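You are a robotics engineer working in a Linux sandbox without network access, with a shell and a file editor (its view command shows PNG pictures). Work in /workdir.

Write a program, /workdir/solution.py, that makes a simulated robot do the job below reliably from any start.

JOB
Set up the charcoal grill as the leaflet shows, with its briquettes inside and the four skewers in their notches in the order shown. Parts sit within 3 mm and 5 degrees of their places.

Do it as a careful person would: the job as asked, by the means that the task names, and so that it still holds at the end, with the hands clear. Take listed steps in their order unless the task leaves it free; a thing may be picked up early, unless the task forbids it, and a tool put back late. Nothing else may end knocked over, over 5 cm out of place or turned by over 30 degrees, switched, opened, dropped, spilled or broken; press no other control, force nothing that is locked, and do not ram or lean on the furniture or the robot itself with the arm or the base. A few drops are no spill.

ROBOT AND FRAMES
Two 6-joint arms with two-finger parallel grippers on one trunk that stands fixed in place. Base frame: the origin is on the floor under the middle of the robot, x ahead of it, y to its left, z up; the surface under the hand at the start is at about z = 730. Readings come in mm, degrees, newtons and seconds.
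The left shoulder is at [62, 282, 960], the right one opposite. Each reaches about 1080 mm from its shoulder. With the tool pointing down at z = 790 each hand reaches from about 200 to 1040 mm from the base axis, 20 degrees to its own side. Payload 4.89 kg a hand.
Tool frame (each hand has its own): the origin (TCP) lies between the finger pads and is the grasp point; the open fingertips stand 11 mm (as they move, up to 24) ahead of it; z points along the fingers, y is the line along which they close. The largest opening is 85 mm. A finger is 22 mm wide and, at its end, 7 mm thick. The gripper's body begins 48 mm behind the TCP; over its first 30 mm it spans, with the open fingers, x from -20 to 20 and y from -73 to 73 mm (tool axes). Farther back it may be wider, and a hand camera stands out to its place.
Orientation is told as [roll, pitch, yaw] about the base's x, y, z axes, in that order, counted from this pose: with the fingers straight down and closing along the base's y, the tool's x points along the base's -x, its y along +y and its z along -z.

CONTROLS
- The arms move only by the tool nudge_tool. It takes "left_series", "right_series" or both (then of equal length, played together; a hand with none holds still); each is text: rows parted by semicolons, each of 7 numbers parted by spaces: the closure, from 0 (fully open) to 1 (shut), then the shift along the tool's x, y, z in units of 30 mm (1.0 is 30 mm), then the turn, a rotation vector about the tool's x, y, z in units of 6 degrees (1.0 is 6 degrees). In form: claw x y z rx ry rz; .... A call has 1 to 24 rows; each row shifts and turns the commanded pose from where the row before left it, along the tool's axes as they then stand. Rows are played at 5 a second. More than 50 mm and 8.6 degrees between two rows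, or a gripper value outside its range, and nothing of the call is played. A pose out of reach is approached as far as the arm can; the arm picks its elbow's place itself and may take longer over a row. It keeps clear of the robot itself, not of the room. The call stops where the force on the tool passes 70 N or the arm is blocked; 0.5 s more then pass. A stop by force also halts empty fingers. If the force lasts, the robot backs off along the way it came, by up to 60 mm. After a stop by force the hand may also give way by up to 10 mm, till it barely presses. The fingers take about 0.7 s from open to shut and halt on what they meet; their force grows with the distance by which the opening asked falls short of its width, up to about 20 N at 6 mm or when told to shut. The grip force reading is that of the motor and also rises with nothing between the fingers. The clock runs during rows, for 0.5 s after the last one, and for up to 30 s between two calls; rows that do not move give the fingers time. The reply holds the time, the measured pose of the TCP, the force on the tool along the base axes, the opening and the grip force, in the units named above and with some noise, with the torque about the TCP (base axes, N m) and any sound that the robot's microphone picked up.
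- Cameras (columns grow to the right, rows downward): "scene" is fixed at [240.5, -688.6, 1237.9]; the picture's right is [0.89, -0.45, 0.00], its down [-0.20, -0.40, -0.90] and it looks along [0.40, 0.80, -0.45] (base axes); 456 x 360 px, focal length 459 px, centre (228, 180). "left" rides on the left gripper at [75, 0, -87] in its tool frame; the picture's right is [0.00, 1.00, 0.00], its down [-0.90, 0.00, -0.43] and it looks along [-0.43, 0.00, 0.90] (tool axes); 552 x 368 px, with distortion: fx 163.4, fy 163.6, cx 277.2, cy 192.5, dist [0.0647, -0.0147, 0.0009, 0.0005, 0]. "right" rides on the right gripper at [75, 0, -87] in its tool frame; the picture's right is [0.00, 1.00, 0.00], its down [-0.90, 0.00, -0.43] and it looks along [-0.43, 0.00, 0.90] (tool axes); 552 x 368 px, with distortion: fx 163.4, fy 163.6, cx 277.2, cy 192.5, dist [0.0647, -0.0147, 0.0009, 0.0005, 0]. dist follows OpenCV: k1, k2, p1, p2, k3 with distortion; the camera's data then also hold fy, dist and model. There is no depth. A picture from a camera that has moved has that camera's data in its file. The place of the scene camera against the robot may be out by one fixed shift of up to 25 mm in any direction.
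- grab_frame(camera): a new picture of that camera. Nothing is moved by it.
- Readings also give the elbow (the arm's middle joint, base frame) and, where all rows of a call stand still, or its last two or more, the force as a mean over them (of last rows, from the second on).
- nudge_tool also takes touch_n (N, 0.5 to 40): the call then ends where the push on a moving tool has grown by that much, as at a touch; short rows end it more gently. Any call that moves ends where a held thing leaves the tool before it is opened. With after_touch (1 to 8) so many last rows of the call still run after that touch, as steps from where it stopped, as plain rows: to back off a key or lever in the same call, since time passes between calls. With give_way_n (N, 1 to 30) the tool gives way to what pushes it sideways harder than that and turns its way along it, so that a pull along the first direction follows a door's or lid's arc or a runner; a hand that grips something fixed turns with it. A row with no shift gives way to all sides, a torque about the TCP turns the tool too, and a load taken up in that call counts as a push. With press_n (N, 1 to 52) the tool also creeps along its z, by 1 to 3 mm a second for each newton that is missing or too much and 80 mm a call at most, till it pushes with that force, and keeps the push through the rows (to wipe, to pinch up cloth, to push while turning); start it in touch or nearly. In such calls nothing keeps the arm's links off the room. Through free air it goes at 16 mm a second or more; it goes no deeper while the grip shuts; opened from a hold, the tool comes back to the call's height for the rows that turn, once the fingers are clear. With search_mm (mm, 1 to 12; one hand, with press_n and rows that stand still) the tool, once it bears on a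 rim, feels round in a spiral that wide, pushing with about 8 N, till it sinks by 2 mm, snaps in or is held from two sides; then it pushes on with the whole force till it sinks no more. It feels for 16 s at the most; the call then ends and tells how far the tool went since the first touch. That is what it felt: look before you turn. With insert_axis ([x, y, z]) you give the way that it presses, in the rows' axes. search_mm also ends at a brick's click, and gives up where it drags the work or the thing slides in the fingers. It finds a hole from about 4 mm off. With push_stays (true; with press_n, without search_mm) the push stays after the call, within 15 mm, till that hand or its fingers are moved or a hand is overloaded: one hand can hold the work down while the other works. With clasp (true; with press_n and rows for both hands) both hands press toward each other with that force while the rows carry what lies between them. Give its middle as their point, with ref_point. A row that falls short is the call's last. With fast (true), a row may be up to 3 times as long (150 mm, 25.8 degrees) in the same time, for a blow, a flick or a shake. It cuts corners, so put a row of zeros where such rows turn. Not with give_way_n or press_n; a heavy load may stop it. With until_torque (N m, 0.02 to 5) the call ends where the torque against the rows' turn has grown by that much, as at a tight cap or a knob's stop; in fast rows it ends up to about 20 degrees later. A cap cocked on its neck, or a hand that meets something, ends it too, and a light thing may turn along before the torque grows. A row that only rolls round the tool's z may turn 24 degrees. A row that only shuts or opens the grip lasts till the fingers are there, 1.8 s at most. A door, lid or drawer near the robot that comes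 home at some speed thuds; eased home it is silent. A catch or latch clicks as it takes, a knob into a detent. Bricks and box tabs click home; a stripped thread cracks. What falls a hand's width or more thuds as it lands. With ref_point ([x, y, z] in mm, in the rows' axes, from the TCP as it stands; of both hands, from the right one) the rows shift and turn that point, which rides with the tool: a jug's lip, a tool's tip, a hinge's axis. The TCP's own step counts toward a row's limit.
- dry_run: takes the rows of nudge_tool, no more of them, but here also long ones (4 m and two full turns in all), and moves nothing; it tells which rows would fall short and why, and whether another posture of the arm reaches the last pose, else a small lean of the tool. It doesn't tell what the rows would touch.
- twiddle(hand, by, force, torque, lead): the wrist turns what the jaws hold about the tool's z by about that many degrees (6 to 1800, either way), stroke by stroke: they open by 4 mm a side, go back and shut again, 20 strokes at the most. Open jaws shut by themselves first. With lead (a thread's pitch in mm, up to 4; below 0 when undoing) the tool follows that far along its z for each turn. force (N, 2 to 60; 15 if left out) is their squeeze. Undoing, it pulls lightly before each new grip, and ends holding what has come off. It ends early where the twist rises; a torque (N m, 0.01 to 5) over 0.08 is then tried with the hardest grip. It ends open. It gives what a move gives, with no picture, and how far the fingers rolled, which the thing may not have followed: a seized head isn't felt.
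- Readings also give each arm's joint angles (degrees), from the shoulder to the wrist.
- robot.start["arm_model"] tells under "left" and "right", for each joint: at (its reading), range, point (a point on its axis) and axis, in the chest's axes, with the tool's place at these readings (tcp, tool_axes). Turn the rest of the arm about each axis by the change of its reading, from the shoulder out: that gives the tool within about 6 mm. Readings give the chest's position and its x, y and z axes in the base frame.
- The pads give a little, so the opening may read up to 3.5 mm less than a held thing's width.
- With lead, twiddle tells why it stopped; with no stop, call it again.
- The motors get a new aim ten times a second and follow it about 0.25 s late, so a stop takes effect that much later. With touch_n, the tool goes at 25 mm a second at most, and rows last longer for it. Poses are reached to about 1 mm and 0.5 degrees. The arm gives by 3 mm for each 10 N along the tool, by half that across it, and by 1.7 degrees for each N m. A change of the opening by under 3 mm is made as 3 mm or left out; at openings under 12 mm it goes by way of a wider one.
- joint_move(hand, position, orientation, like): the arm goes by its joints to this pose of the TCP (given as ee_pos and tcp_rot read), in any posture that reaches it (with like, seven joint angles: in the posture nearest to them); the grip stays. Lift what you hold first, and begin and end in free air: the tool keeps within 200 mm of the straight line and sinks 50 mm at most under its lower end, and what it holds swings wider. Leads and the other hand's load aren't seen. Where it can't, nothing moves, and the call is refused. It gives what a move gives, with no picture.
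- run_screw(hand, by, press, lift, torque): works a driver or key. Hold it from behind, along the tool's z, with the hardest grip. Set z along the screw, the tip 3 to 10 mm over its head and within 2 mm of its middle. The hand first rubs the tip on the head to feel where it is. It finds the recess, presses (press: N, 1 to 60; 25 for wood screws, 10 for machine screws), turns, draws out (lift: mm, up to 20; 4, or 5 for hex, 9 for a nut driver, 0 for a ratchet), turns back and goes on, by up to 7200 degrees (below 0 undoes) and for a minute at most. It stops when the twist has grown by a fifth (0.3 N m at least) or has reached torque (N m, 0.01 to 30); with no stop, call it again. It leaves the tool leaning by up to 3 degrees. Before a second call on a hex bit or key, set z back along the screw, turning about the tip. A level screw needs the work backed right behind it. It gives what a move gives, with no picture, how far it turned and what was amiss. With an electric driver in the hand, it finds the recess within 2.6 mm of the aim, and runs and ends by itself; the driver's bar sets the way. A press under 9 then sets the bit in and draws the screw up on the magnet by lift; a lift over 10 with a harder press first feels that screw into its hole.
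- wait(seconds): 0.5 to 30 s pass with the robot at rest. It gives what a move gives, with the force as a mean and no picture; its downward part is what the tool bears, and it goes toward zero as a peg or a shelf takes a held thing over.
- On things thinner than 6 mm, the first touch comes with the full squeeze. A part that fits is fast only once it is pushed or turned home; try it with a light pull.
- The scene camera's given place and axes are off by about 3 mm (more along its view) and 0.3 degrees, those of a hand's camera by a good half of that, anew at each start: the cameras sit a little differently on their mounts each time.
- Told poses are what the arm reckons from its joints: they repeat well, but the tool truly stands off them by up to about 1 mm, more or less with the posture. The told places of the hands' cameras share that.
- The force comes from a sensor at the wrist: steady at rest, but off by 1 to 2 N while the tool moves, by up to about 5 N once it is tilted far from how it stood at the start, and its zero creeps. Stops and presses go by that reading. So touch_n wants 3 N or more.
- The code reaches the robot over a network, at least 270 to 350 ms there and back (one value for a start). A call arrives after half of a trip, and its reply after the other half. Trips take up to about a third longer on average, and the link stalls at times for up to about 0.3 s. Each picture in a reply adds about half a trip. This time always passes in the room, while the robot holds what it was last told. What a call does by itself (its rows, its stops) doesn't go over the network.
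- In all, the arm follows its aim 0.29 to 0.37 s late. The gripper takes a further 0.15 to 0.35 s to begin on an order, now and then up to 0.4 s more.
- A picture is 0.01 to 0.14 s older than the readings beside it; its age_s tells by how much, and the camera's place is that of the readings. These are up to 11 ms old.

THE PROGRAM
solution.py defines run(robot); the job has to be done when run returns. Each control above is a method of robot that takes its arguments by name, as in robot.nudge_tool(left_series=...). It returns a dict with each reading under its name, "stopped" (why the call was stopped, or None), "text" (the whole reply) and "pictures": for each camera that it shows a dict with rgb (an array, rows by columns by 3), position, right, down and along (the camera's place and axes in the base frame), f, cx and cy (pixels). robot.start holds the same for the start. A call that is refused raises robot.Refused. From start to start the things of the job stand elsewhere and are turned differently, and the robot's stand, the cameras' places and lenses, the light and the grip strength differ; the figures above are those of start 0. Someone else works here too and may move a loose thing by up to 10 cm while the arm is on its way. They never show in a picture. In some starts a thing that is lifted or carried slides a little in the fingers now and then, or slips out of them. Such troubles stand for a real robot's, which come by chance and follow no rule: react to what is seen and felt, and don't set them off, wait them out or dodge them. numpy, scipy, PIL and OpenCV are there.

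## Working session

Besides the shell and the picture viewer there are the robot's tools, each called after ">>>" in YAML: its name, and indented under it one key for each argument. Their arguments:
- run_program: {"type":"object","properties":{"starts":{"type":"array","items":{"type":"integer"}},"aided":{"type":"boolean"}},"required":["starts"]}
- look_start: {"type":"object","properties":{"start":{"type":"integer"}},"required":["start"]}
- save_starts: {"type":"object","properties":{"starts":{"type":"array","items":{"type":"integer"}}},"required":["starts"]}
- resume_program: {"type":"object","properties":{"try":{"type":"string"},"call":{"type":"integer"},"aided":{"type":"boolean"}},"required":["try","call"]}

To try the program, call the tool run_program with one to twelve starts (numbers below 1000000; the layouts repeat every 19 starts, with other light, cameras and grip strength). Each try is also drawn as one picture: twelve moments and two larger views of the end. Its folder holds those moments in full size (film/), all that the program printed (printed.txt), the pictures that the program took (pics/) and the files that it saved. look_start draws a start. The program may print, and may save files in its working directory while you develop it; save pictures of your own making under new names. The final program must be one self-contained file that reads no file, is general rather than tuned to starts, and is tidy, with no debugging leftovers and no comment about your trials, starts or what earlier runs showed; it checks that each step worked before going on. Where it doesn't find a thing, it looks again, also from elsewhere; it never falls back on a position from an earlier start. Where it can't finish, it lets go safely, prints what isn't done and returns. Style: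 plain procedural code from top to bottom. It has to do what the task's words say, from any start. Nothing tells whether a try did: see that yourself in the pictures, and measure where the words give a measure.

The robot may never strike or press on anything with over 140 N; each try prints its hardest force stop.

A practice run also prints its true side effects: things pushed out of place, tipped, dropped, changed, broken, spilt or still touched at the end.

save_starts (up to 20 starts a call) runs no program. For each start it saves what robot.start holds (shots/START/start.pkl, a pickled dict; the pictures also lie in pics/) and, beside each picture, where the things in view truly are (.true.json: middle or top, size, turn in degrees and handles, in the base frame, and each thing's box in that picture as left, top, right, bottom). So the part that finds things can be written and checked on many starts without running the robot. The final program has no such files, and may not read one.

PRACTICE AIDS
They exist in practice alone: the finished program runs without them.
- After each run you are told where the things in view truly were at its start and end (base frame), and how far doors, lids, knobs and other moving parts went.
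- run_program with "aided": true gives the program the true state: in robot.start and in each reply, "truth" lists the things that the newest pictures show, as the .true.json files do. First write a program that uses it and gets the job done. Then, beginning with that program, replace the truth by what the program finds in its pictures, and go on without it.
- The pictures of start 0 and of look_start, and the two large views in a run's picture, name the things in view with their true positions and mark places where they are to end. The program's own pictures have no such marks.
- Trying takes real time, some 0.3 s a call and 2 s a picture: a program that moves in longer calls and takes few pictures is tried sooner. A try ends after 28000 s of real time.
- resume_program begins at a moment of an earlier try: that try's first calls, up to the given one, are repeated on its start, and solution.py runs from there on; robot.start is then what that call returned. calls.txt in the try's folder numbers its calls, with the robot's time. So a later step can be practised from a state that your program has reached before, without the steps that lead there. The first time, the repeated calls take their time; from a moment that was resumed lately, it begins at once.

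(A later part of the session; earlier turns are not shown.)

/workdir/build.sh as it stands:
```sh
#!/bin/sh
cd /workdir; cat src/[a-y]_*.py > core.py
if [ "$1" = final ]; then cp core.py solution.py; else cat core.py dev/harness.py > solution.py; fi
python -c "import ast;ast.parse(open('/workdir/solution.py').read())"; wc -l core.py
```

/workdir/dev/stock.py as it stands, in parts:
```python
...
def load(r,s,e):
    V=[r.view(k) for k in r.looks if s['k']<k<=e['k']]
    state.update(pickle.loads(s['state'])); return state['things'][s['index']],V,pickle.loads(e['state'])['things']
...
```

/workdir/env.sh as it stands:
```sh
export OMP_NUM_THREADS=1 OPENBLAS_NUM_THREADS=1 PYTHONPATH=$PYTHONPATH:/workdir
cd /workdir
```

```bash
cd /workdir && cat src/h_plan.py src/e_tumble.py; cat dev/harness.py
```

```text
# ---------------------------------------------------------------- planning a grasp

def grasp(frame, across, opening, cost=0, squeeze=0, tips=(0,)):
    """A way to hold a part. The frame's y is the closing line, and the fingertips reach down to its origin.

    across: the part's width there; opening: that of the fingers on the way in; squeeze: the one asked to grip it;
    tips: sideways leans that the part follows when it is gripped.
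    """
    return {'frame': frame, 'across': across, 'opening': opening, 'cost': cost, 'squeeze': squeeze, 'tips': tips}


def food_grasps(across, squeeze, opening, roll=0, cost=0):
    """A skewer is held by its middle piece, and gently: a full squeeze can break its stick."""
    return [grasp(pose(roll=roll) @ pose(z=depth), across, opening, cost + more, squeeze)
            for depth, more in ((-7.5, 0), (-5, 2))]


def wall_grasps(half):
    """By its faces from above or from an end, or across its height from a side."""
    tips, stations = (0, -14, 14), (0, 20 - half, half - 20)
    return ([grasp(pose(z=41), 10, 24)] + [grasp(pose(x, 0, 49), 10, 24, 4 + abs(x) / 20, tips=tips) for x in stations]
            + [grasp(pose(x, 0, 61), 10, 17, 9 + abs(x) / 20, tips=tips) for x in stations]
            + [grasp(pose(end * (half - 24), 0, 35, pitch=90 * end), 10, 24, 3, tips=tips) for end in (1, -1)]
            + [grasp(pose(x, depth * side, 35, roll=90 * side), 70, 78, 6 - depth + abs(x) / 20)
               for x, side, depth in product(stations, (1, -1), (3.6, -0.5))])


GRASPS = {
    'pan': [grasp(pose(z=7), 76, 85)],
    'grate': [grasp(pose(z=7.5), 74.8, 85), grasp(pose(z=11.8, yaw=90), 34, 50, 3)],
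    'briquette': [grasp(pose(z=6.8), 56, 72), grasp(pose(z=3.5, yaw=90), 27, 43, 1)],
    'short wall': wall_grasps(41.5)
                  + [grasp(pose(0, 3.6 * side, z, roll=90 * side) @ pose(yaw=90), 83, 85, 3 + abs(z - 35) / 10)
                     for z, side in product((35, 18, 52), (1, -1))],
    'long wall': wall_grasps(91.5),
    'rail': [grasp(pose(z=8), 3.8, 22, tips=(0, -8, 8, -14, 14))]
            + [grasp(pose(0, -2.9 * side, 2.9, roll=90 * side), 5.8, 18, 2) for side in (1, -1)],
    'tomato': food_grasps(27.5, 22, 42),
    'shallot': food_grasps(23, 17.5, 38),
    'garlic': food_grasps(26, 20.3, 34),
    'pepper': food_grasps(34, 29, 41, roll=23) + food_grasps(34, 29, 46, cost=6),
}
# For each kind: its places in the base's frame, the height above them at which it first comes near its guides,
# and the height from which on it may be let go.
PLACES = {
    'pan': ([pose(0, 0, 20)], 4.6, 2.8),
    'grate': ([pose(0, 0, 31.8)], 6.5, 2.8),
    'briquette': ([pose(x * 31.3, 0, 42.2) for x in (-2, 2, -1, 1, 0)], 9.8, 4.2),
    'short wall': ([pose(x, 0, 20, 90) for x in (-100.1, 100.1)], 70.3, 12),
    'long wall': ([pose(0, y, 20) for y in (-50, 50)], 70.3, 12),
    'rail': ([pose(0, y, 90.3) for y in (-50, 50)], 13.0, 2.8),
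    **{name: ([pose(66 - 44 * index, 0, 98.3, -90)], 12.2, 4.5) for index, name in enumerate(SKEWERS)},
}
STEEPEST = 58


def grips(name):
    """The hand's poses on a part: for each grasp both ways round, and with leans about the closing line."""
    for each in GRASPS[name]:
        back = pose(z=finger_reach(each['across']) - 4)
        for turn, lean, tip in product((0, 180), range(-56, 57, 8), each['tips']):
            pinch = each['frame'] @ pose(0, 0, 4 + 11 * abs(np.sin(np.radians(lean))) + abs(tip) / 10, turn, lean)
            yield dict(each, take=pinch @ pose(roll=tip) @ back, hold=pinch @ back, pinch=pinch,
                       cost=each['cost'] + abs(tip) / 4, release=min(each['across'] + 10, each['opening']),
                       load=carried(inverse(pinch @ back), KINDS[name]['corners']))


def room_at(hand, frame, opening, things, load=()):
    """The least room on the way down to a pose."""
    obstacles = room_solids() + solids_of(neighbours(things, frame, 450))
    top = travel_pose(frame, opening, load)[2, 3] - frame[2, 3]
    room = np.inf
    for height in (0, top, *np.arange(12, top, 25)):
        room = min(room, freedom(hand, drawn_back(frame, height), opening, obstacles))
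        if room < 0:
            break
    return room


def ways_to_take(thing, others):
    """The grips, each with its hand, for which the others leave room where the thing lies; the easiest first.

    A part that lies on its side may be righted in any way that leaves its looks unchanged.
    A grip that has failed more than once counts as harder.
    """
    name, options = thing['name'], []
    flips = KINDS[name]['flips'] if tilt_of(thing['pose']) > 60 else [np.eye(4)]
    for hand, flip, grip in product(SIDE, flips, grips(name)):
        take = flip @ grip['take']
        pick = thing['pose'] @ take
        if tilt_of(pick) < STEEPEST:
            _, roll, stretch, _ = posture(hand, pick)
            cost = grip['cost'] + tilt_of(pick) / 16 + stretch / 400 + 0.4 * (hand == state['parked']) + abs(roll) / 300
            cost += 3 * max(sum(difference(take, failed) < 10 for failed in thing['failed grips']) - 1, 0)
            options.append(dict(grip, take=take, flip=flip, thing=thing, hand=hand, roll=roll, cost=cost))
    for plan in sorted(options, key=lambda option: option['cost']):
        room = room_at(plan['hand'], thing['pose'] @ plan['take'], plan['opening'], others + [thing])
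        if room > 0.4:
            yield dict(plan, cost=plan['cost'] + 4 / room, least=plan['cost'])


def plan_transfer(plans, targets):
    """The best of the ways to take a thing, with the one of the targets to which it brings it, or None."""
    best = None
    for plan in plans:
        if best and plan['least'] >= best['cost']:
            break
        hand, others = plan['hand'], others_than(plan['thing'])
        for index, target in enumerate(targets):
            put = target @ plan['hold']
            cost = plan['cost'] + tilt_of(put) / 16 + index / 200
            if tilt_of(put) > STEEPEST or best and cost >= best['cost']:
                continue
            room = min(room_at(hand, put, plan[opening], others, plan['load']) for opening in ('across', 'release'))
            cost += abs(posture(hand, put)[1] - plan['roll']) / 200 + 2 / max(room, 0.5)
            if room > 0.5 and (not best or cost < best['cost']):
                best = dict(plan, target=target, cost=cost)
    return best


def free_spots(thing, rest, keep_off=()):
    """Poses on the bare table where the thing can be put down to be taken anew: for each yaw some of the roomiest."""
    front, _, right, left = state['table']
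    obstacles, shunned, spots = hulls_of(others_than(thing)), hulls_of(keep_off), []
    for yaw in range(0, 360, 45):
        skin, ranked = skin_of(thing['name'], pose(yaw=yaw) @ rest)[::8], []
        for x, y in product(np.arange(front + 70, front + 430, 30), np.arange(right + 170, left - 170, 30)):
            balls = skin + [x, y, 0, 0]
            room = min(clearance(balls, obstacles), clearance(balls, shunned) - 65, balls[:, 0].min() - front - 20)
            if room > 20:
                ranked.append((np.linalg.norm([x, y] - thing['pose'][:2, 3]) / 10 - min(room, 100), x, y))
        spots += [(rank, x, y, yaw) for rank, x, y in sorted(ranked)[:12:3]]
    return [pose(x, y, 0, yaw) @ rest for _, x, y, yaw in sorted(spots)]


def way_stations(name):
    """The attitudes in which a part may be put down on the table, the best first. A tipped rail falls onto its foot."""
    tipped = [pose(z=TABLE + 6.6, roll=42), pose(z=TABLE + 6.6, roll=-42)] if name == 'rail' else []
    on_other_end = [KINDS[name]['rests'][1] @ pose(yaw=180)] if 'wall' in name else []
    rests = KINDS[name]['rests']
    return [rests[0], *tipped, *on_other_end, *rests[1:]]


def plan_relay(thing, plans, rests, keep_off=()):
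    """The plan for putting a part down on the bare table, in the first of the attitudes that can be had, or None."""
    for rest in rests if plans else []:
        plan = plan_transfer(plans, free_spots(thing, rest, keep_off))
        if plan:
            return dict(plan, place=None)
    return None


def plan_anew(thing, others):
    return plan_relay(thing, list(ways_to_take(thing, others)), way_stations(thing['name']))


def plan_drag(thing, others):
    """The plan for pulling a part, with the shut fingertips on its back, to where it can be taken, or None."""
    above = middle_of(thing['name'], thing['pose']) + [0, 0, 200]
    back = above - [0, 0, min(first_hit(solids_of([thing]), above, np.array([[0, 0, -1]]))[0], 200)]
    skin, obstacles = skin_of(thing['name'], thing['pose']), solids_of(neighbours(others, thing['pose'], 400))
    least, yaw = min(clearance(skin, obstacles), 0) - 2, yaw_of(thing['pose'])
    touches = [(hand, pose(*back, yaw + turn, lean) @ pose(z=finger_reach(0)))
               for lean, hand, turn in product((0, 12, -12, 24, -24), SIDE, range(0, 360, 30))]
    touches = [(hand, touch) for hand, touch in touches if room_at(hand, touch, 0, others) > 2]
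    for length, turn in product((25, 50, 90, 140), np.arange(0, 360, 22.5)) if touches else []:
        steps = carried(pose(yaw=yaw + turn), np.linspace((0, 0, 0), (length, 0, 0), length // 8))
        if (on_table((skin[:, :3] + back) / 2 + steps[-1])
                and all(clearance(skin + [*step, 0], obstacles) > least for step in steps)
                and any(ways_to_take(dict(thing, pose=pose(*0.7 * steps[-1]) @ thing['pose']), others))):
            for hand, touch in touches:
                if all(room_at(hand, pose(*step) @ touch, 0, others) > 2 for step in steps[::-1]):
                    return {'thing': thing, 'hand': hand, 'touch': touch, 'pull': pose(*steps[-1])}
    return None


def gap_between(thing, other):
    return clearance(skin_of(thing['name'], thing['pose']), hulls_of([other]))


def plan_setback(thing, loose):
    """The plan for a part that can't go straight to its place: onto the bare table, if need be after its neighbours."""
    gaps = [gap_between(thing, other) for other in loose]
    near = [loose[index] for index in np.argsort(gaps) if gaps[index] < 80 and loose[index] is not thing][:3]
    for planner, count in product((plan_anew, plan_drag), range(len(near) + 1)):
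        plan = planner(thing, others_than(thing, *near[:count]))
        if plan and count:
            other = near[count - 1]
            ways = list(ways_to_take(other, others_than(other)))
            plan = plan_relay(other, ways, KINDS[other['name']]['rests'][:1], [thing])
        if plan:
            return plan
    raise Trouble('the %s cannot be reached' % thing['name'])


def next_move(name):
    """The plan for a loose part of a kind. Parts of other kinds that have fallen onto the base are cleared first."""
    base = the('base')
    loose = [thing for thing in state['things'] if thing['name'] in PLACES and thing['place'] is None]
    for thing in loose:
        if thing['name'] != name and thing['fallen'] and gap_between(thing, base) < 0:
            return plan_setback(thing, loose)
    wanted = sorted((thing for thing in loose if thing['name'] == name),
                    key=lambda thing: (not thing['fallen'], np.linalg.norm(thing['pose'][:2, 3] - base['pose'][:2, 3])))
    targets = [base['pose'] @ place for place in free_places(name)]
    for thing in wanted[:1] if wanted[0]['fallen'] else wanted:
        plan = plan_transfer(ways_to_take(thing, others_than(thing)), targets)
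        if plan:
            return dict(plan, place=inverse(base['pose']) @ plan['target'])
    return plan_setback(wanted[0], loose)


# ---------------------------------------------------------------- searching for a part that has fallen

HUNT_REACH = 330


@cache
def outlines(name):
    """For viewing directions all round a part: 48 points a step along its edges, the 48 themselves, 24 on its faces."""
    model, random = KINDS[name], np.random.default_rng(0)
    heights, angles = np.linspace(-0.995, 0.995, 200), 2.39996 * np.arange(200)
    sides = np.c_[np.sqrt(1 - heights ** 2) * np.cos(angles), np.sqrt(1 - heights ** 2) * np.sin(angles), heights]
    solids, seen = placed(pose(*-model['middle']), model['solids']), []
    for eye in 280 * sides:
        points, directions, _ = visible_edges(solids, eye, 0.006)
        rays = unit(random.uniform(-1, 1, (1500, 3)) * np.ptp(model['corners'], axis=0) / 2 - eye)
        depths = first_hit(solids, eye, rays)
        faces = (eye + rays * np.minimum(depths, 999)[:, None])[np.isfinite(depths)]
        kept = np.linspace(0, len(points) - 1, 48).astype(int)
        seen.append(np.vstack([points[kept] + directions[kept], points[kept], np.resize(faces, (24, 3))]))
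    return np.float32(sides), np.float32(seen)


def skin_of(name, frame):
    """Points all over a part at a pose, as balls without size."""
    points = carried(frame @ pose(*KINDS[name]['middle']), outlines(name)[1][::9, 48:].reshape(-1, 3))
    return np.c_[points, np.zeros(len(points))]


def evidence(name, view, others):
    """What a view shows beyond the other things: the distance to an edge of each direction, colour, and depth."""
    eye, tones, shape = view['camera'][:3, 3], view['tones'][::2, ::2], view['free'].shape
    rays = view['rays'].reshape(-1, 3) @ view['camera'][:3, :3].T
    depth, explained = np.full(tones.shape[:2], 9999.0), np.full(tones.shape[:2], likeness(KINDS[name], np.zeros(3)))
    for thing in others:
        reach = first_hit(solids_of([thing]), eye, rays).reshape(depth.shape)
        explained = np.where(reach < depth, likeness(KINDS[thing['name']], tones), explained)
        depth = np.minimum(depth, reach)
    colour = likeness(KINDS[name], tones) * (1.4 - 0.9 * explained) - 0.4
    dx, dy = (cv2.Sobel(view['image'], cv2.CV_32F, *order) * 4 / (1.5 + view['grain']) for order in ((1, 0), (0, 1)))
    edges = cv2.Canny(np.int16(dx), np.int16(dy), 20, 36, L2gradient=True) * (view['free'] > 0.99)
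    across = np.arctan2(2 * (dx * dy).sum(2), (dx * dx - dy * dy).sum(2)) / 2
    known = pixels_of(view, visible_edges(solids_of(others), eye, 0.005)[0])
    bare = np.ones(shape, np.uint8)
    bare[tuple(np.clip(np.rint(known[:, ::-1]).astype(int), 0, np.subtract(shape, 1)).T)] = 0
    edges *= cv2.erode(bare, np.ones((3, 3)))
    distances = [cv2.distanceTransform(np.uint8((edges == 0) | (np.abs(np.cos(across - along)) > 0.3)), cv2.DIST_L2, 3)
                 for along in np.arange(12) * np.pi / 12]
    return {'view': view, 'distances': np.array(distances), 'colour': np.float32(colour),
            'depth': np.float32(depth * (view['free'][::2, ::2] > 0.9))}


def agreement(name, middles, turns, evidences, blur):
    """How well the part explains the evidence, for many places of its middle and turns (matrices) at once."""
    sides, seen = outlines(name)
    total = np.zeros(len(middles))
    for each in evidences:
        camera, (rows, columns) = each['view']['camera'], each['view']['free'].shape
        side = (np.einsum('nji,nj->ni', turns, camera[:3, 3] - middles) @ sides.T).argmax(1)
        points = (seen[side] @ np.float32(turns.transpose(0, 2, 1) @ camera[:3, :3])
                  + np.float32(carried(inverse(camera), middles))[:, None])
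        pixels = project(each['view']['lens'], points)
        along = pixels[:, :48] - pixels[:, 48:96]
        direction = np.rint(np.arctan2(along[..., 1], along[..., 0]) * 12 / np.pi).astype(int) % 12
        x, y = np.moveaxis(np.clip(pixels[:, 48:] + 0.5, 0, [columns - 1, rows - 1]).astype(int), 2, 0)
        shown = np.linalg.norm(points[:, 48:], axis=2) < each['depth'][y // 2, x // 2] + 5
        on_edge = np.exp(-0.5 * (each['distances'][direction, y[:, :48], x[:, :48]] / blur) ** 2)
        in_colour = each['colour'][y[:, 48:] // 2, x[:, 48:] // 2]
        total += ((on_edge - 0.15) * shown[:, :48]).mean(1) + 0.6 * (in_colour * shown[:, 48:]).mean(1)
    return total / len(evidences)


def height_map(things, centre):
    y, x = np.mgrid[-HUNT_REACH:HUNT_REACH:CELL, -HUNT_REACH:HUNT_REACH:CELL]
    rays = unit(np.c_[x.ravel(), y.ravel(), np.full(x.size, -1e5)])
    depths = first_hit(solids_of(things), np.r_[centre, TABLE + 1e5], rays)
    return cv2.erode(np.float32(TABLE + np.maximum(1e5 - depths, 0)).reshape(x.shape), np.ones((3, 3)))


def hunt(name, views, centre, others):
    """Poses in which the part may lie or lean near the centre, the likeliest first: random ones, bettered in steps."""
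    model, random = KINDS[name], np.random.default_rng(0)
    others = neighbours(others, pose(*centre), 400)
    evidences, heights = [evidence(name, view, others) for view in views], height_map(others, centre)
    skin = random.permutation(outlines(name)[1][:, 48:].reshape(-1, 3))[:120]

    def rate(middles, turns, blur):
        points = skin @ np.float32(turns.transpose(0, 2, 1))
        on_map = points[..., :2] + np.float32(middles[:, None, :2] - centre + HUNT_REACH)
        cells = np.clip(on_map / CELL + 0.5, 0, len(heights) - 1).astype(int)
        lowest = (heights[cells[..., 1], cells[..., 0]] - points[..., 2]).max(1)
        middles[:, 2] = np.maximum(middles[:, 2], lowest)
        return agreement(name, middles, turns, evidences, blur) - (middles[:, 2] - lowest) / 150

    def turned(vectors):
        return Rotation.from_rotvec(vectors, degrees=True).as_matrix()

    count = 60000
    middles = np.c_[centre + random.normal(0, 65, (count, 2)), np.zeros(count)]
    turns = (turned(random.normal(0, random.choice([0, 8, 25], (count, 1)), (count, 3)))
             @ turned(random.uniform(0, [0, 0, 360], (count, 3)))
             @ random.choice([rest[:3, :3] for rest in model['rests']], count))
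    scores = np.concatenate([rate(*batch, 6) for batch in zip(np.split(middles, 12), np.split(turns, 12))])
    girths = np.hypot(*[np.roll(np.ptp(skin, axis=0), k) for k in (1, 2)])
    for kept, blur, step, rounds in ((3000, 5, 7, 10), (1000, 3, 4, 25), (300, 2, 2, 40), (80, 1.2, 1, 60)):
        best = np.argsort(-scores)[:kept]
        middles, turns = middles[best], turns[best]
        scores = rate(middles, turns, blur)
        for _ in range(rounds):
            steps = random.normal(0, step, (kept, 6)) * (random.random((kept, 6)) < 0.5)
            new_middles, new_turns = middles + steps[:, :3], turns @ turned(steps[:, 3:] * 80 / girths)
            new_scores = rate(new_middles, new_turns, blur)
            better = new_scores > scores
            middles[better], turns[better], scores[better] = new_middles[better], new_turns[better], new_scores[better]
    frames = np.tile(np.eye(4), (len(scores), 1, 1))
    frames[:, :3, :3], frames[:, :3, 3] = turns, middles
    return frames[np.argsort(-scores)] @ pose(*-model['middle'])

# ======== development harness
import pickle as _pk, traceback as _tb, time as _tm, re as _re
import warnings as _w; _w.filterwarnings('ignore', 'Gimbal')
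np.set_printoptions(precision=1, suppress=True, linewidth=200)
_LOG, _TXT = [], []
_NAMES = {'grill base':'base','ash pan':'pan','fire grate':'grate','charcoal briquette':'briquette','long clay wall':'long wall','short clay wall':'short wall','notched rail':'rail','tomato skewer':'tomato','shallot skewer':'shallot','garlic skewer':'garlic','chilli skewer':'pepper'}
def _say(*a): _TXT.append('[%d %.0fs] ' % (len(_LOG), state.get('reply', {}).get('time_s', 0)) + _re.sub(r'\[ +', '[', _re.sub(r'(?<=\S) +', ' ', ' '.join(str(x) for x in a))))
def _p(f): return np.r_[f[:3, 3], Rotation.from_matrix(f[:3, :3]).as_euler('xyz', degrees=True)]
def _true(name, frame):
    T = [t for t in (state.get('_truth') or []) if _NAMES.get(t['name']) == name]
    if not T: return ''
    c = KINDS[name]['corners']; c = carried(frame, (c.min(0) + c.max(0)) / 2); t = min(T, key=lambda t: np.linalg.norm(t['centre'] - c))
    return 'ERR %s %.1f tilt %s/%.1f' % ((c - t['centre']) @ frame[:3, :3], (yaw_of(frame) - t['yaw'] - 90 * (name in SKEWERS) + 90) % 180 - 90, t['tilt'], np.degrees(np.arccos(min(1, abs(frame[2, 2])))))
class _Recorder:
    def __init__(self, robot): self.r = robot; self.start = robot.start; self.Refused = robot.Refused
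    def __getattr__(self, method):
        def call(**kw):
            r = getattr(self.r, method)(**kw); _LOG.append((method, kw, _pack(r)))
            if method == 'grab_frame': state['_truth'] = r.get('truth')
            else:
                h = 'left' if 'left_series' in kw else 'right'; o = {k: v for k, v in kw.items() if 'series' not in k}
                extra = [l for l in r['text'].split('\n') if not _re.match('time_s|left|right|chest|stopped', l)]
                if r['stopped'] or extra:
                    _say('   call', h, o, r[h + '_ee_pos'], 'F', r[h + '_force'], 'w', r[h + '_grip_width'], _re.sub(r'stopped in row (\d+).*as much as was asked.*', r'TOUCH \1', r['stopped'] or ''), extra or '')
            return r
        return call
def _pack(r):
    r = dict(r); r['pictures'] = {k: dict(p, rgb=cv2.imencode('.png', p['rgb'])[1]) for k, p in (r.get('pictures') or {}).items()}; return r
def _wrap(name, before=None, after=None):
    f = globals().get(name)
    if f is None: return
    def g(*a, **k):
        if before: before(*a, **k)
        r = f(*a, **k)
        if after: after(r, *a, **k)
        return r
    globals()[name] = g
_HELD, _STATES, _DROP = [], [], {}
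def _held(r, plan, v):
    t = plan['thing']; v = dict(v, hand=plan['hand'])
    _say('  HELD', t['name'], r, 'd', change_between(plan['taken'], plan['held']), 'w', width(v['hand']), 'F', state['reply'][v['hand'] + '_grasp_force'], 'nominal', _true(t['name'], v['where'] @ plan['taken']))
    _HELD.append(dict(k=len(_LOG), name=t['name'], taken=plan['taken'], pinch=plan['pinch'], held=plan['held']))
def _snap(tag, **k):
    _STATES.append(dict(k, tag=tag, k=len(_LOG), state=_pk.dumps({a: b for a, b in state.items() if a not in ('robot', 'reply', '_truth')})))
def _idx(t): return [t is e for e in state['things']].index(True)
def _hooks():
    _wrap('measure_table', None, lambda r: _say('table', np.array(state['table']), *[change_between(CAMERA_MOUNT, m) for m in state['mount'].values()]))
    _wrap('find', None, lambda r, n, *a, **k: _say('find', n, None if r is None else _p(r)))
    _wrap('take_stock', lambda t, *a, **k: (_say('!! TAKE STOCK', t['name'], _p(t['pose'])), _snap('stock', index=_idx(t))),
          lambda r, t, *a, **k: (_say('!! STOCK ->', t['name'], _p(t['pose']), _true(t['name'], t['pose'])), _snap('stocked', index=_idx(t))))
    _wrap('locate', lambda t, *a: _say(' locate', t['name'], _p(t['pose']), 'placed' * (t['place'] is not None)), lambda r, t, *a: _say(' LOCATED', t['name'], '%.2f' % r, _p(t['pose']), 'placed' * (t['place'] is not None), _true(t['name'], t['pose'])))
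    _wrap('next_move', lambda n: _snap('move', name=n), lambda r, n: _say('==== plan DRAG RELAY', n, _p(r['thing']['pose']), r['hand'], _p(r['touch']), r['pull'][:2, 3]) if 'pull' in r else _say('==== plan', r['thing']['name'], _p(r['thing']['pose']), r['hand'], 'across', r['across'], 'tilts %.0f %.0f' % (tilt_of(r['thing']['pose'] @ r['take']), tilt_of(r['target'] @ r['hold'])), 'to', _p(r['target']) if r['place'] is None else _p(r['place'])[[0, 1, 5]], 'RELAY' if r['place'] is None else '', '%.1f' % r['cost']))
    _wrap('judge', None, lambda r, n, g, V, *a, **k: state['table'] and len(_STATES) and _say('  judge%d' % len(V), n, 'd', change_between(g, r[0]), '%.2f %.2f' % r[1:3], _true(n, r[0]), _p(r[0]) if len(V) > 1 else ''))
    _wrap('fit', None, lambda r, n, g, V, *a, **k: (V[0]['camera'] is V[0]['mount'] or 'fittings' in k) and _say('    fit', n, 'd', change_between(g, r[0]), '%.2f' % r[1], _true(n, (np.eye(4) if 'fittings' in k else V[0]['where']) @ r[0])))
    _wrap('sight_in_hand', None, _held)
    _wrap('look', lambda h: state.update(_aim=state['aim'][h]), lambda r, h: _say(' look', h, _p(r['where']), 'vs aim', change_between(state['_aim'], r['where'])))
    _wrap('play', None, lambda r, *a, **k: r == 'fell short' and _say('!! FELL SHORT'))
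    for n in ('pick_up', 'insert', 'set_down'): _wrap(n, None, lambda r, *a, n=n: _say(' %s ->' % n, r))
    _wrap('let_go', lambda plan: _say(' let go at', _p(inverse(the('base')['pose']) @ read_pose(plan['hand']) @ plan['held']), 'F', state['reply'][plan['hand'] + '_force']))
def _inject(groups, chance):
    """Opens the fingers at a random row of a carry, to imitate a slip."""
    rng = np.random.default_rng(int(sum(abs(v) for h in SIDE for v in state['reply'][h + '_ee_pos']) * 10)); names = groups[rng.integers(len(groups))]
    _say('INJECT on', names); robot = state['robot']; nudge = robot.nudge_tool
    def arm(plan):
        t = plan['thing']; _DROP.clear()
        if t['name'] in names and not t.get('dropped') and rng.random() < chance.get(t['name'], 0.7): t['dropped'] = True; _DROP.update(call=rng.choice(_CALLS))
    _wrap('carry_out', arm)
    def nudge_tool(**kw):
        key = [k for k in kw if 'series' in k][0]; rows = [r.split() for r in kw[key].split(';')]
        moving = [i for i, r in enumerate(rows) if max(abs(float(v)) for v in r[1:]) > 0.1]
        if not (_DROP and state['held'] and len(moving) > 2): return nudge(**kw)
        _DROP['call'] -= 1
        if _DROP['call'] >= 0: return nudge(**kw)
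        at = rng.choice(moving); rows = (rows + [['0'] * 7] * 3)[:min(at + 3, 24)]; h = key.split('_')[0]
        for r in rows[max(at - 1, 0):]: r[0] = '%.3f' % max(0, 1 - (width(h) + 12) / 85)
        _DROP.clear(); r = nudge(**dict(kw, **{key: '; '.join(' '.join(r) for r in rows)})); _say('!! DROPPED', state['held']['thing']['name'], 'row', at, r[h + '_ee_pos'])
        return dict(r, stopped='the held thing left the tool')
    robot.nudge_tool = nudge_tool
def _keep_going():
    inner = assemble
    def outer():
        if _INJECT: _inject(*_INJECT)
        try: return inner()
        except Trouble as e: _say('!! TROUBLE', e); raise
    globals()['assemble'] = outer
_core_run, _INJECT, _RESUME, _CALLS = run, None, None, [0, 1, 2, 2, 2, 2, 3, 3]
def _resume(robot):
    state.update(_pk.loads(_RESUME['state']), robot=robot, reply=robot.start if 'left_ee_pos' in robot.start else _RESUME['reply'])
    try:
        if _RESUME['tag'] == 'stock': take_stock(state['things'][_RESUME['index']])
        assemble()
    except Trouble as e: print('Not done', e)
def run(robot):
    _hooks(); _keep_going(); t = _tm.time()
    try: (_resume if _RESUME else _core_run)(_Recorder(robot))
    except Exception: _say(_tb.format_exc()); print(_tb.format_exc()[-600:])
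    _say('real time %.0f cpu %.0f' % (_tm.time() - t, _tm.process_time()))
    _pk.dump(dict(start=_pack(robot.start), log=_LOG, held=_HELD, states=_STATES), open('log.pkl', 'wb')); open('log.txt', 'w').write('\n'.join(_TXT) + '\n')
```

```bash
cd /workdir && . ./env.sh && ls runs/029_start804/pics | sed -n 60,130p | tr '\n' ' '; cat runs/029_start804/pics/$(ls runs/029_start804/pics | grep json | sed -n 50p); ./build.sh && echo "STEPS=STEPS[:3]" >> solution.py
```

```text
100_left.png 107_left.json 107_left.png 109_left.json 109_left.png 112_left.json 112_left.png 119_left.json 119_left.png 121_left.json 121_left.png 124_left.json 124_left.png 131_left.json 131_left.png 135_left.json 135_left.png 137_left.json 137_left.png 140_left.json 140_left.png 142_left.json 142_left.png 145_left.json 145_left.png 147_left.json 147_left.png 154_left.json 154_left.png 156_left.json 156_left.png 159_left.json 159_left.png 166_left.json 166_left.png 168_left.json 168_left.png 170_left.json 170_left.png 177_left.json 177_left.png 179_left.json 179_left.png 183_left.json 183_left.png 189_left.json 189_left.png 194_left.json 194_left.png 196_left.json 196_left.png 198_left.json 198_left.png 201_left.json 201_left.png 204_left.json 204_left.png 206_left.json 206_left.png 213_left.json 213_left.png 215_left.json 215_left.png 218_left.json 218_left.png 225_left.json 225_left.png 229_left.json 229_left.png 231_left.json 231_left.png {"position": [846.6, 387.6, 961.9], "right": [-0.9435, 0.3314, 0.0038], "down": [0.2789, 0.7877, 0.5493], "along": [0.1791, 0.5193, -0.8356], "f": 163.4, "cx": 277.2, "cy": 192.5, "fy": 163.6, "dist": [0.0647, -0.0147, 0.0009, 0.0005, 0], "model": "radial", "age_s": 0.13}1656 core.py
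```

>>> run_program:
  starts: [804]
  aided: true

```text
start 804: the program ran to its end; ended at 580 s after 235 calls; force stops 0; side effects: none; picture: runs/030_start804/film.png
truly, at the start (base frame, mm): grill base middle [683.0, 177.0, 781.0], turned -90.0 degrees; ash pan middle [556.0, 410.0, 739.0], turned -85.0 degrees; fire grate middle [663.0, 407.0, 740.0], turned -96.0 degrees; charcoal briquette middle [576.0, 90.0, 742.0], turned 158.0 degrees; charcoal briquette middle [541.0, 264.0, 742.0], turned -171.0 degrees; charcoal briquette middle [876.0, 471.0, 742.0], turned -110.0 degrees; charcoal briquette middle [649.0, 578.0, 742.0], turned -52.0 degrees; charcoal briquette middle [754.0, 543.0, 742.0], turned 0.0 degrees; long clay wall middle [861.0, 171.0, 773.0], turned -70.0 degrees; short clay wall middle [803.0, 213.0, 773.0], turned -70.0 degrees; long clay wall middle [898.0, 185.0, 773.0], turned -70.0 degrees; short clay wall middle [844.0, 101.0, 773.0], turned -70.0 degrees; notched rail middle [775.0, -87.0, 739.0], turned -88.0 degrees; notched rail middle [870.0, -144.0, 739.0], turned 63.0 degrees; tomato skewer middle [624.0, -176.0, 758.0], turned -79.0 degrees; shallot skewer middle [600.0, -54.0, 758.0], turned -79.0 degrees
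truly, at the end (base frame, mm): grill base middle [683.0, 177.0, 781.0], turned -90.0 degrees; ash pan middle [683.0, 177.0, 759.0], turned -90.0 degrees; fire grate middle [683.0, 177.0, 772.0], turned -90.0 degrees; charcoal briquette middle [683.0, 113.0, 784.0], turned 90.0 degrees; charcoal briquette middle [683.0, 240.0, 784.0], turned -90.0 degrees; charcoal briquette middle [683.0, 207.0, 784.0], turned -90.0 degrees; charcoal briquette middle [682.0, 145.0, 784.0], turned -90.0 degrees; charcoal briquette middle [682.0, 178.0, 784.0], turned -91.0 degrees; long clay wall middle [861.0, 171.0, 773.0], turned -70.0 degrees; short clay wall middle [803.0, 213.0, 773.0], turned -70.0 degrees; long clay wall middle [898.0, 185.0, 773.0], turned -70.0 degrees; short clay wall middle [844.0, 101.0, 773.0], turned -70.0 degrees; notched rail middle [775.0, -87.0, 739.0], turned -88.0 degrees; notched rail middle [870.0, -144.0, 739.0], turned 63.0 degrees; tomato skewer middle [624.0, -176.0, 758.0], turned -79.0 degrees; shallot skewer middle [600.0, -54.0, 758.0], turned -79.0 degrees
```

```bash
cd /workdir && ./build.sh final >/dev/null; grep -n "plan\|STOCK\|LOCATED\|TOUCH\|insert\|left the\|let go\|pick_up" runs/030_start804/log.txt | cut -c1-200 | tail -70; diff <(cut -d' ' -f1,2,4 runs/030_start804/calls.txt) <(cut -d' ' -f1,2,4 runs/029_start804/calls.txt) | head -5; paste <(cut -d' ' -f1,4 runs/030_start804/calls.txt) <(cut -d' ' -f4 runs/029_start804/calls.txt) | awk '$2!=$3' | head -3
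```

```text
33:[31 58s] ==== plan pan [555.8 409.9 730.4 0.1 0.1 -84.8] left across 76 tilts 0 0 to [0. 0. 180.] 3.3
38:[40 109s]  pick_up -> True
62:[51 129s]    call left {'touch_n': 5} [683.7, 177.0, 771.3] F [-0.3, -0.1, 1.0] w 76.0 TOUCH 4 
63:[51 131s]  let go at [-1.2 -0.4 19.8 0. 0.2 179.9] F [-0.3, -0.1, 1.0]
64:[54 138s]  insert -> in
68:[55 138s] ==== plan grate [662.7 407.5 730.3 0. -0. 84.2] left across 74.8 tilts 0 0 to [0. 0. -0.] 3.7
73:[64 157s]  pick_up -> True
97:[72 171s]    call left {'touch_n': 5} [683.0, 177.8, 784.5] F [0.1, 0.9, -2.1] w 74.8 TOUCH 13 
98:[72 175s]  let go at [-0.9 0. 31.8 0. -0.2 0.2] F [0.1, 0.9, -2.1]
99:[75 181s]  insert -> in
103:[76 181s] ==== plan briquette [575. 89.1 729.9 -0. -0. -22.2] left across 56 tilts 0 0 to [-62.6 0. 180. ] 3.2
108:[85 203s]  pick_up -> True
132:[93 216s]    call left {'touch_n': 5} [683.1, 113.3, 799.8] F [0.1, 0.4, 0.6] w 56.0 TOUCH 15 
133:[93 220s]  let go at [-62.3 -1.4 44.2 0. -0.2 -179.8] F [0.1, 0.4, 0.6]
134:[96 226s]  insert -> in
138:[97 226s] !! TAKE STOCK briquette [683.1 113.8 772.6 0. 0. -90.3]
169:[106 251s]  LOCATED briquette 0.95 [682.3 115.1 771.7 -0.1 0. -90.1] placed ERR [-1.1 -0.7 -0.6] -0.1 tilt 0/0.1
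170:[106 251s] !! STOCK -> briquette [682.3 115.1 771.7 -0.1 0. -90.1] ERR [-1.1 -0.7 -0.6] -0.1 tilt 0/0.1
171:[106 251s] ==== plan briquette [541.6 264.4 729.3 -0. -0. 9.1] left across 56 tilts 0 0 to [62.6 0. 0. ] 2.9
176:[115 280s]  pick_up -> True
200:[123 294s]    call left {'touch_n': 5} [683.4, 240.6, 799.6] F [0.4, 0.8, 0.5] w 56.0 TOUCH 15 
201:[123 298s]  let go at [61.1 0. 43.7 -0.3 0.3 0.1] F [0.4, 0.8, 0.5]
202:[126 304s]  insert -> in
206:[127 304s] ==== plan briquette [876.2 470.7 730.2 0. -0. 70. ] left across 56 tilts 0 0 to [31.3 0. 0. ] 4.5
211:[131 312s] !! TAKE STOCK briquette [877. 471.8 730. -0. -0. 70.8]
227:[143 354s]  LOCATED briquette 1.27 [925.2 532.9 730. -0. 0. 72.6] ERR [0.6 1. -0.3] -0.4 tilt 0/0.0
228:[143 354s] !! STOCK -> briquette [925.2 532.9 730. -0. 0. 72.6] ERR [0.6 1. -0.3] -0.4 tilt 0/0.0
229:[143 354s]  pick_up -> False
230:[143 354s] ==== plan briquette [648.8 578.2 730.8 -0. 0. -51.4] left across 56 tilts 32 32 to [-31.3 0. 180. ] 7.3
235:[153 387s]  pick_up -> True
259:[161 401s]    call left {'touch_n': 5} [682.2, 137.6, 802.9] F [-0.5, -0.2, 1.4] w 56.0 TOUCH 15 
260:[161 405s]  let go at [-30.3 -0.7 43.6 -0.2 0. 179.9] F [-0.5, -0.2, 1.4]
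261:[164 411s]  insert -> in
265:[165 411s] ==== plan briquette [925.2 532.9 730. -0. 0. 72.6] left across 56 tilts 16 16 to [31.3 0. -0. ] 6.1
270:[175 437s]  pick_up -> True
294:[183 450s]    call left {'touch_n': 5} [683.9, 202.6, 800.7] F [0.0, 0.9, 1.4] w 56.0 TOUCH 15 
295:[183 454s]  let go at [31. -0.4 43.2 -0.1 0.1 0. ] F [0.0, 0.9, 1.4]
296:[186 460s]  insert -> in
300:[187 460s] ==== plan briquette [754. 542.8 729.9 0. 0. -0.5] left across 27 tilts 16 16 to [760. 456. 730. 0. 0. 0.] RELAY 6.1
305:[196 483s]  pick_up -> True
313:[200 492s]    call left {'touch_n': 6} [761.1, 449.3, 759.5] F [-0.2, 0.4, 1.2] w 26.8 TOUCH 11 
314:[200 495s]  let go at [278. -76.2 2.2 0. -0.4 -89.6] F [-0.2, 0.4, 1.2]
316:[203 502s] ==== plan briquette [760. 456. 730. 0. 0. 0.] left across 56 tilts 0 0 to [-0. 0. 180.] 3.4
321:[212 523s]  pick_up -> True
345:[220 537s]    call left {'touch_n': 5} [682.8, 176.8, 799.1] F [0.2, 0.5, 0.7] w 56.0 TOUCH 15 
346:[220 541s]  let go at [0.2 -1. 42.8 0.2 0.1 179.7] F [0.2, 0.5, 0.7]
347:[223 547s]  insert -> in
351:[224 547s] !! TAKE STOCK base [682.1 176.9 729.1 -0.1 -0.3 89.6]
366:[233 572s] !! STOCK -> base [682.7 177.7 729.3 -0.1 0. 89.5] ERR [0.7 0.4 -0.1] -0.5 tilt 0/0.1
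9,10c9,10
< 9 14.5 grab_frame
< 10 17.1 nudge_tool
---
> 9 14.4 grab_frame
53 nudge_tool	grab_frame
57 grab_frame	nudge_tool
59 grab_frame	nudge_tool
```

```bash
cd /workdir && . ./env.sh && python - <<'E'
import json,glob,re,numpy as np
fs=sorted(glob.glob('runs/029_start804/pics/*_left.json'))
for f in fs:
    k=int(f.split('/')[-1][:3])
    if 70<k<340:
        d=json.load(open(f)); p=np.array(d['position']); a=np.array(d['along']); r=np.array(d['right']); dn=np.array(d['down'])
        # tcp
        z=a*0.902-dn*0.431; x=-a*0.431-dn*0.902
        t=p-75*x+87*z
        print(k,t.round(1),'tilt %.0f'%np.degrees(np.arccos(-z[2])),'yaw %.1f'%np.degrees(np.arctan2(r[1],r[0])))
E
```

```text
71 [681.6 179.2 788.4] tilt 4 yaw 179.8
82 [682.9 176.9 868.7] tilt 1 yaw 179.7
84 [662.3 405.9 869.7] tilt 1 yaw 174.1
86 [662.2 408.1 782.9] tilt 2 yaw 174.1
94 [662.7 408.2 880.7] tilt 1 yaw 174.1
96 [682.9 177.4 879. ] tilt 1 yaw 179.5
100 [683.  176.7 794.9] tilt 1 yaw 179.5
107 [681.9 177.8 869.1] tilt 2 yaw -180.0
109 [574.1  88.9 873.2] tilt 1 yaw 67.6
112 [575.3  90.5 791.1] tilt 2 yaw 67.6
119 [575.6  89.8 885.1] tilt 2 yaw 67.1
121 [682.6 116.7 884.2] tilt 2 yaw -0.3
124 [682.4 115.6 811.9] tilt 2 yaw -0.3
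131 [681.9 114.2 875.1] tilt 1 yaw -0.8
135 [701.6 124.8 913.8] tilt 15 yaw -60.0
137 [673.2 130.3 913.8] tilt 15 yaw 29.8
140 [665.5 104.5 913.2] tilt 15 yaw 120.0
142 [692.   96.2 913. ] tilt 15 yaw -150.3
145 [540.9 263.1 874.3] tilt 2 yaw 98.9
147 [541.  264.8 790.6] tilt 1 yaw 98.9
154 [541.7 265.5 884.2] tilt 2 yaw 98.4
156 [681.9 240.1 884.7] tilt 1 yaw 179.4
159 [683.7 240.  811.9] tilt 2 yaw 180.0
166 [682.9 240.3 875.7] tilt 2 yaw 179.5
168 [875.2 467.4 874.3] tilt 8 yaw 160.0
170 [875.  469.4 791.1] tilt 8 yaw 160.0
177 [874.9 468.9 885.9] tilt 8 yaw 160.6
179 [682.5 206.6 884.9] tilt 8 yaw 179.5
183 [683.2 206.3 813.4] tilt 8 yaw 179.5
189 [683.  205.1 876.2] tilt 8 yaw 179.6
194 [699.4 220.4 913.5] tilt 15 yaw -51.8
196 [671.9 224.5 913.6] tilt 15 yaw 37.7
198 [668.9 197.3 913.2] tilt 15 yaw 128.2
201 [695.5 192.8 913.1] tilt 15 yaw -141.9
204 [654.8 570.6 876.6] tilt 32 yaw 38.1
206 [653.6 572.5 788.8] tilt 32 yaw 38.1
213 [654.1 572.7 888.2] tilt 32 yaw 38.1
215 [683.8 169.9 887.5] tilt 32 yaw -0.3
218 [682.4 170.2 815.8] tilt 32 yaw -0.3
225 [682.8 168.8 877.3] tilt 32 yaw -0.4
229 [755.5 537.8 882.3] tilt 16 yaw 179.4
231 [754.4 537.4 793.5] tilt 16 yaw 179.4
237 [753.6 537.8 887.1] tilt 16 yaw 179.9
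246 [759.  456.2 873. ] tilt 1 yaw 89.7
248 [760.4 455.6 791.2] tilt 1 yaw 90.2
255 [759.3 454.9 884.6] tilt 1 yaw 89.7
257 [682.1 208.2 883.9] tilt 1 yaw -0.2
269 [696.  421.  913.1] tilt 15 yaw -31.1
271 [721.6 448.9 913.7] tilt 15 yaw 58.7
274 [749.6 437.8 913.6] tilt 15 yaw 148.7
277 [776.7 443.7 913.4] tilt 15 yaw -121.0
280 [760.7 454.2 873.9] tilt 1 yaw 89.5
282 [760.  455.6 790.7] tilt 1 yaw 89.5
288 [760.5 454.6 884.5] tilt 2 yaw 90.0
291 [681.8 208.4 884.9] tilt 1 yaw -0.3
304 [698.8 188.8 912.5] tilt 15 yaw -54.7
306 [671.1 192.8 913.8] tilt 15 yaw 35.2
308 [666.  166.2 913.3] tilt 15 yaw 125.2
310 [692.7 160.2 913.3] tilt 15 yaw -144.8
313 [669.4 425.2 873.2] tilt 2 yaw 89.8
315 [670.  425.7 790.9] tilt 1 yaw 89.8
322 [670.8 426.4 885. ] tilt 2 yaw 89.3
324 [682.3 210.  885. ] tilt 2 yaw -0.3
337 [698.8 190.1 912.8] tilt 15 yaw -54.4
339 [671.4 193.1 913.2] tilt 15 yaw 35.0
```

```bash
cd /workdir && . ./env.sh && python - <<'E'
import cv2,numpy as np
ks=[189,194,196,198,201,257,304,306,308]
ims=[]
for k in ks:
    im=cv2.imread('runs/029_start804/pics/%03d_left.png'%k)[60:290,140:415]
    im=cv2.resize(im,None,fx=2,fy=2,interpolation=cv2.INTER_CUBIC); im=np.uint8(255*(im/255.)**0.6)
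    cv2.putText(im,str(k),(5,20),0,0.7,(0,255,255),2); ims.append(im)
cv2.imwrite('tmp/m.png',np.vstack([np.hstack(ims[i:i+3]) for i in (0,3,6)]))
E
```

```text
(no output)
```

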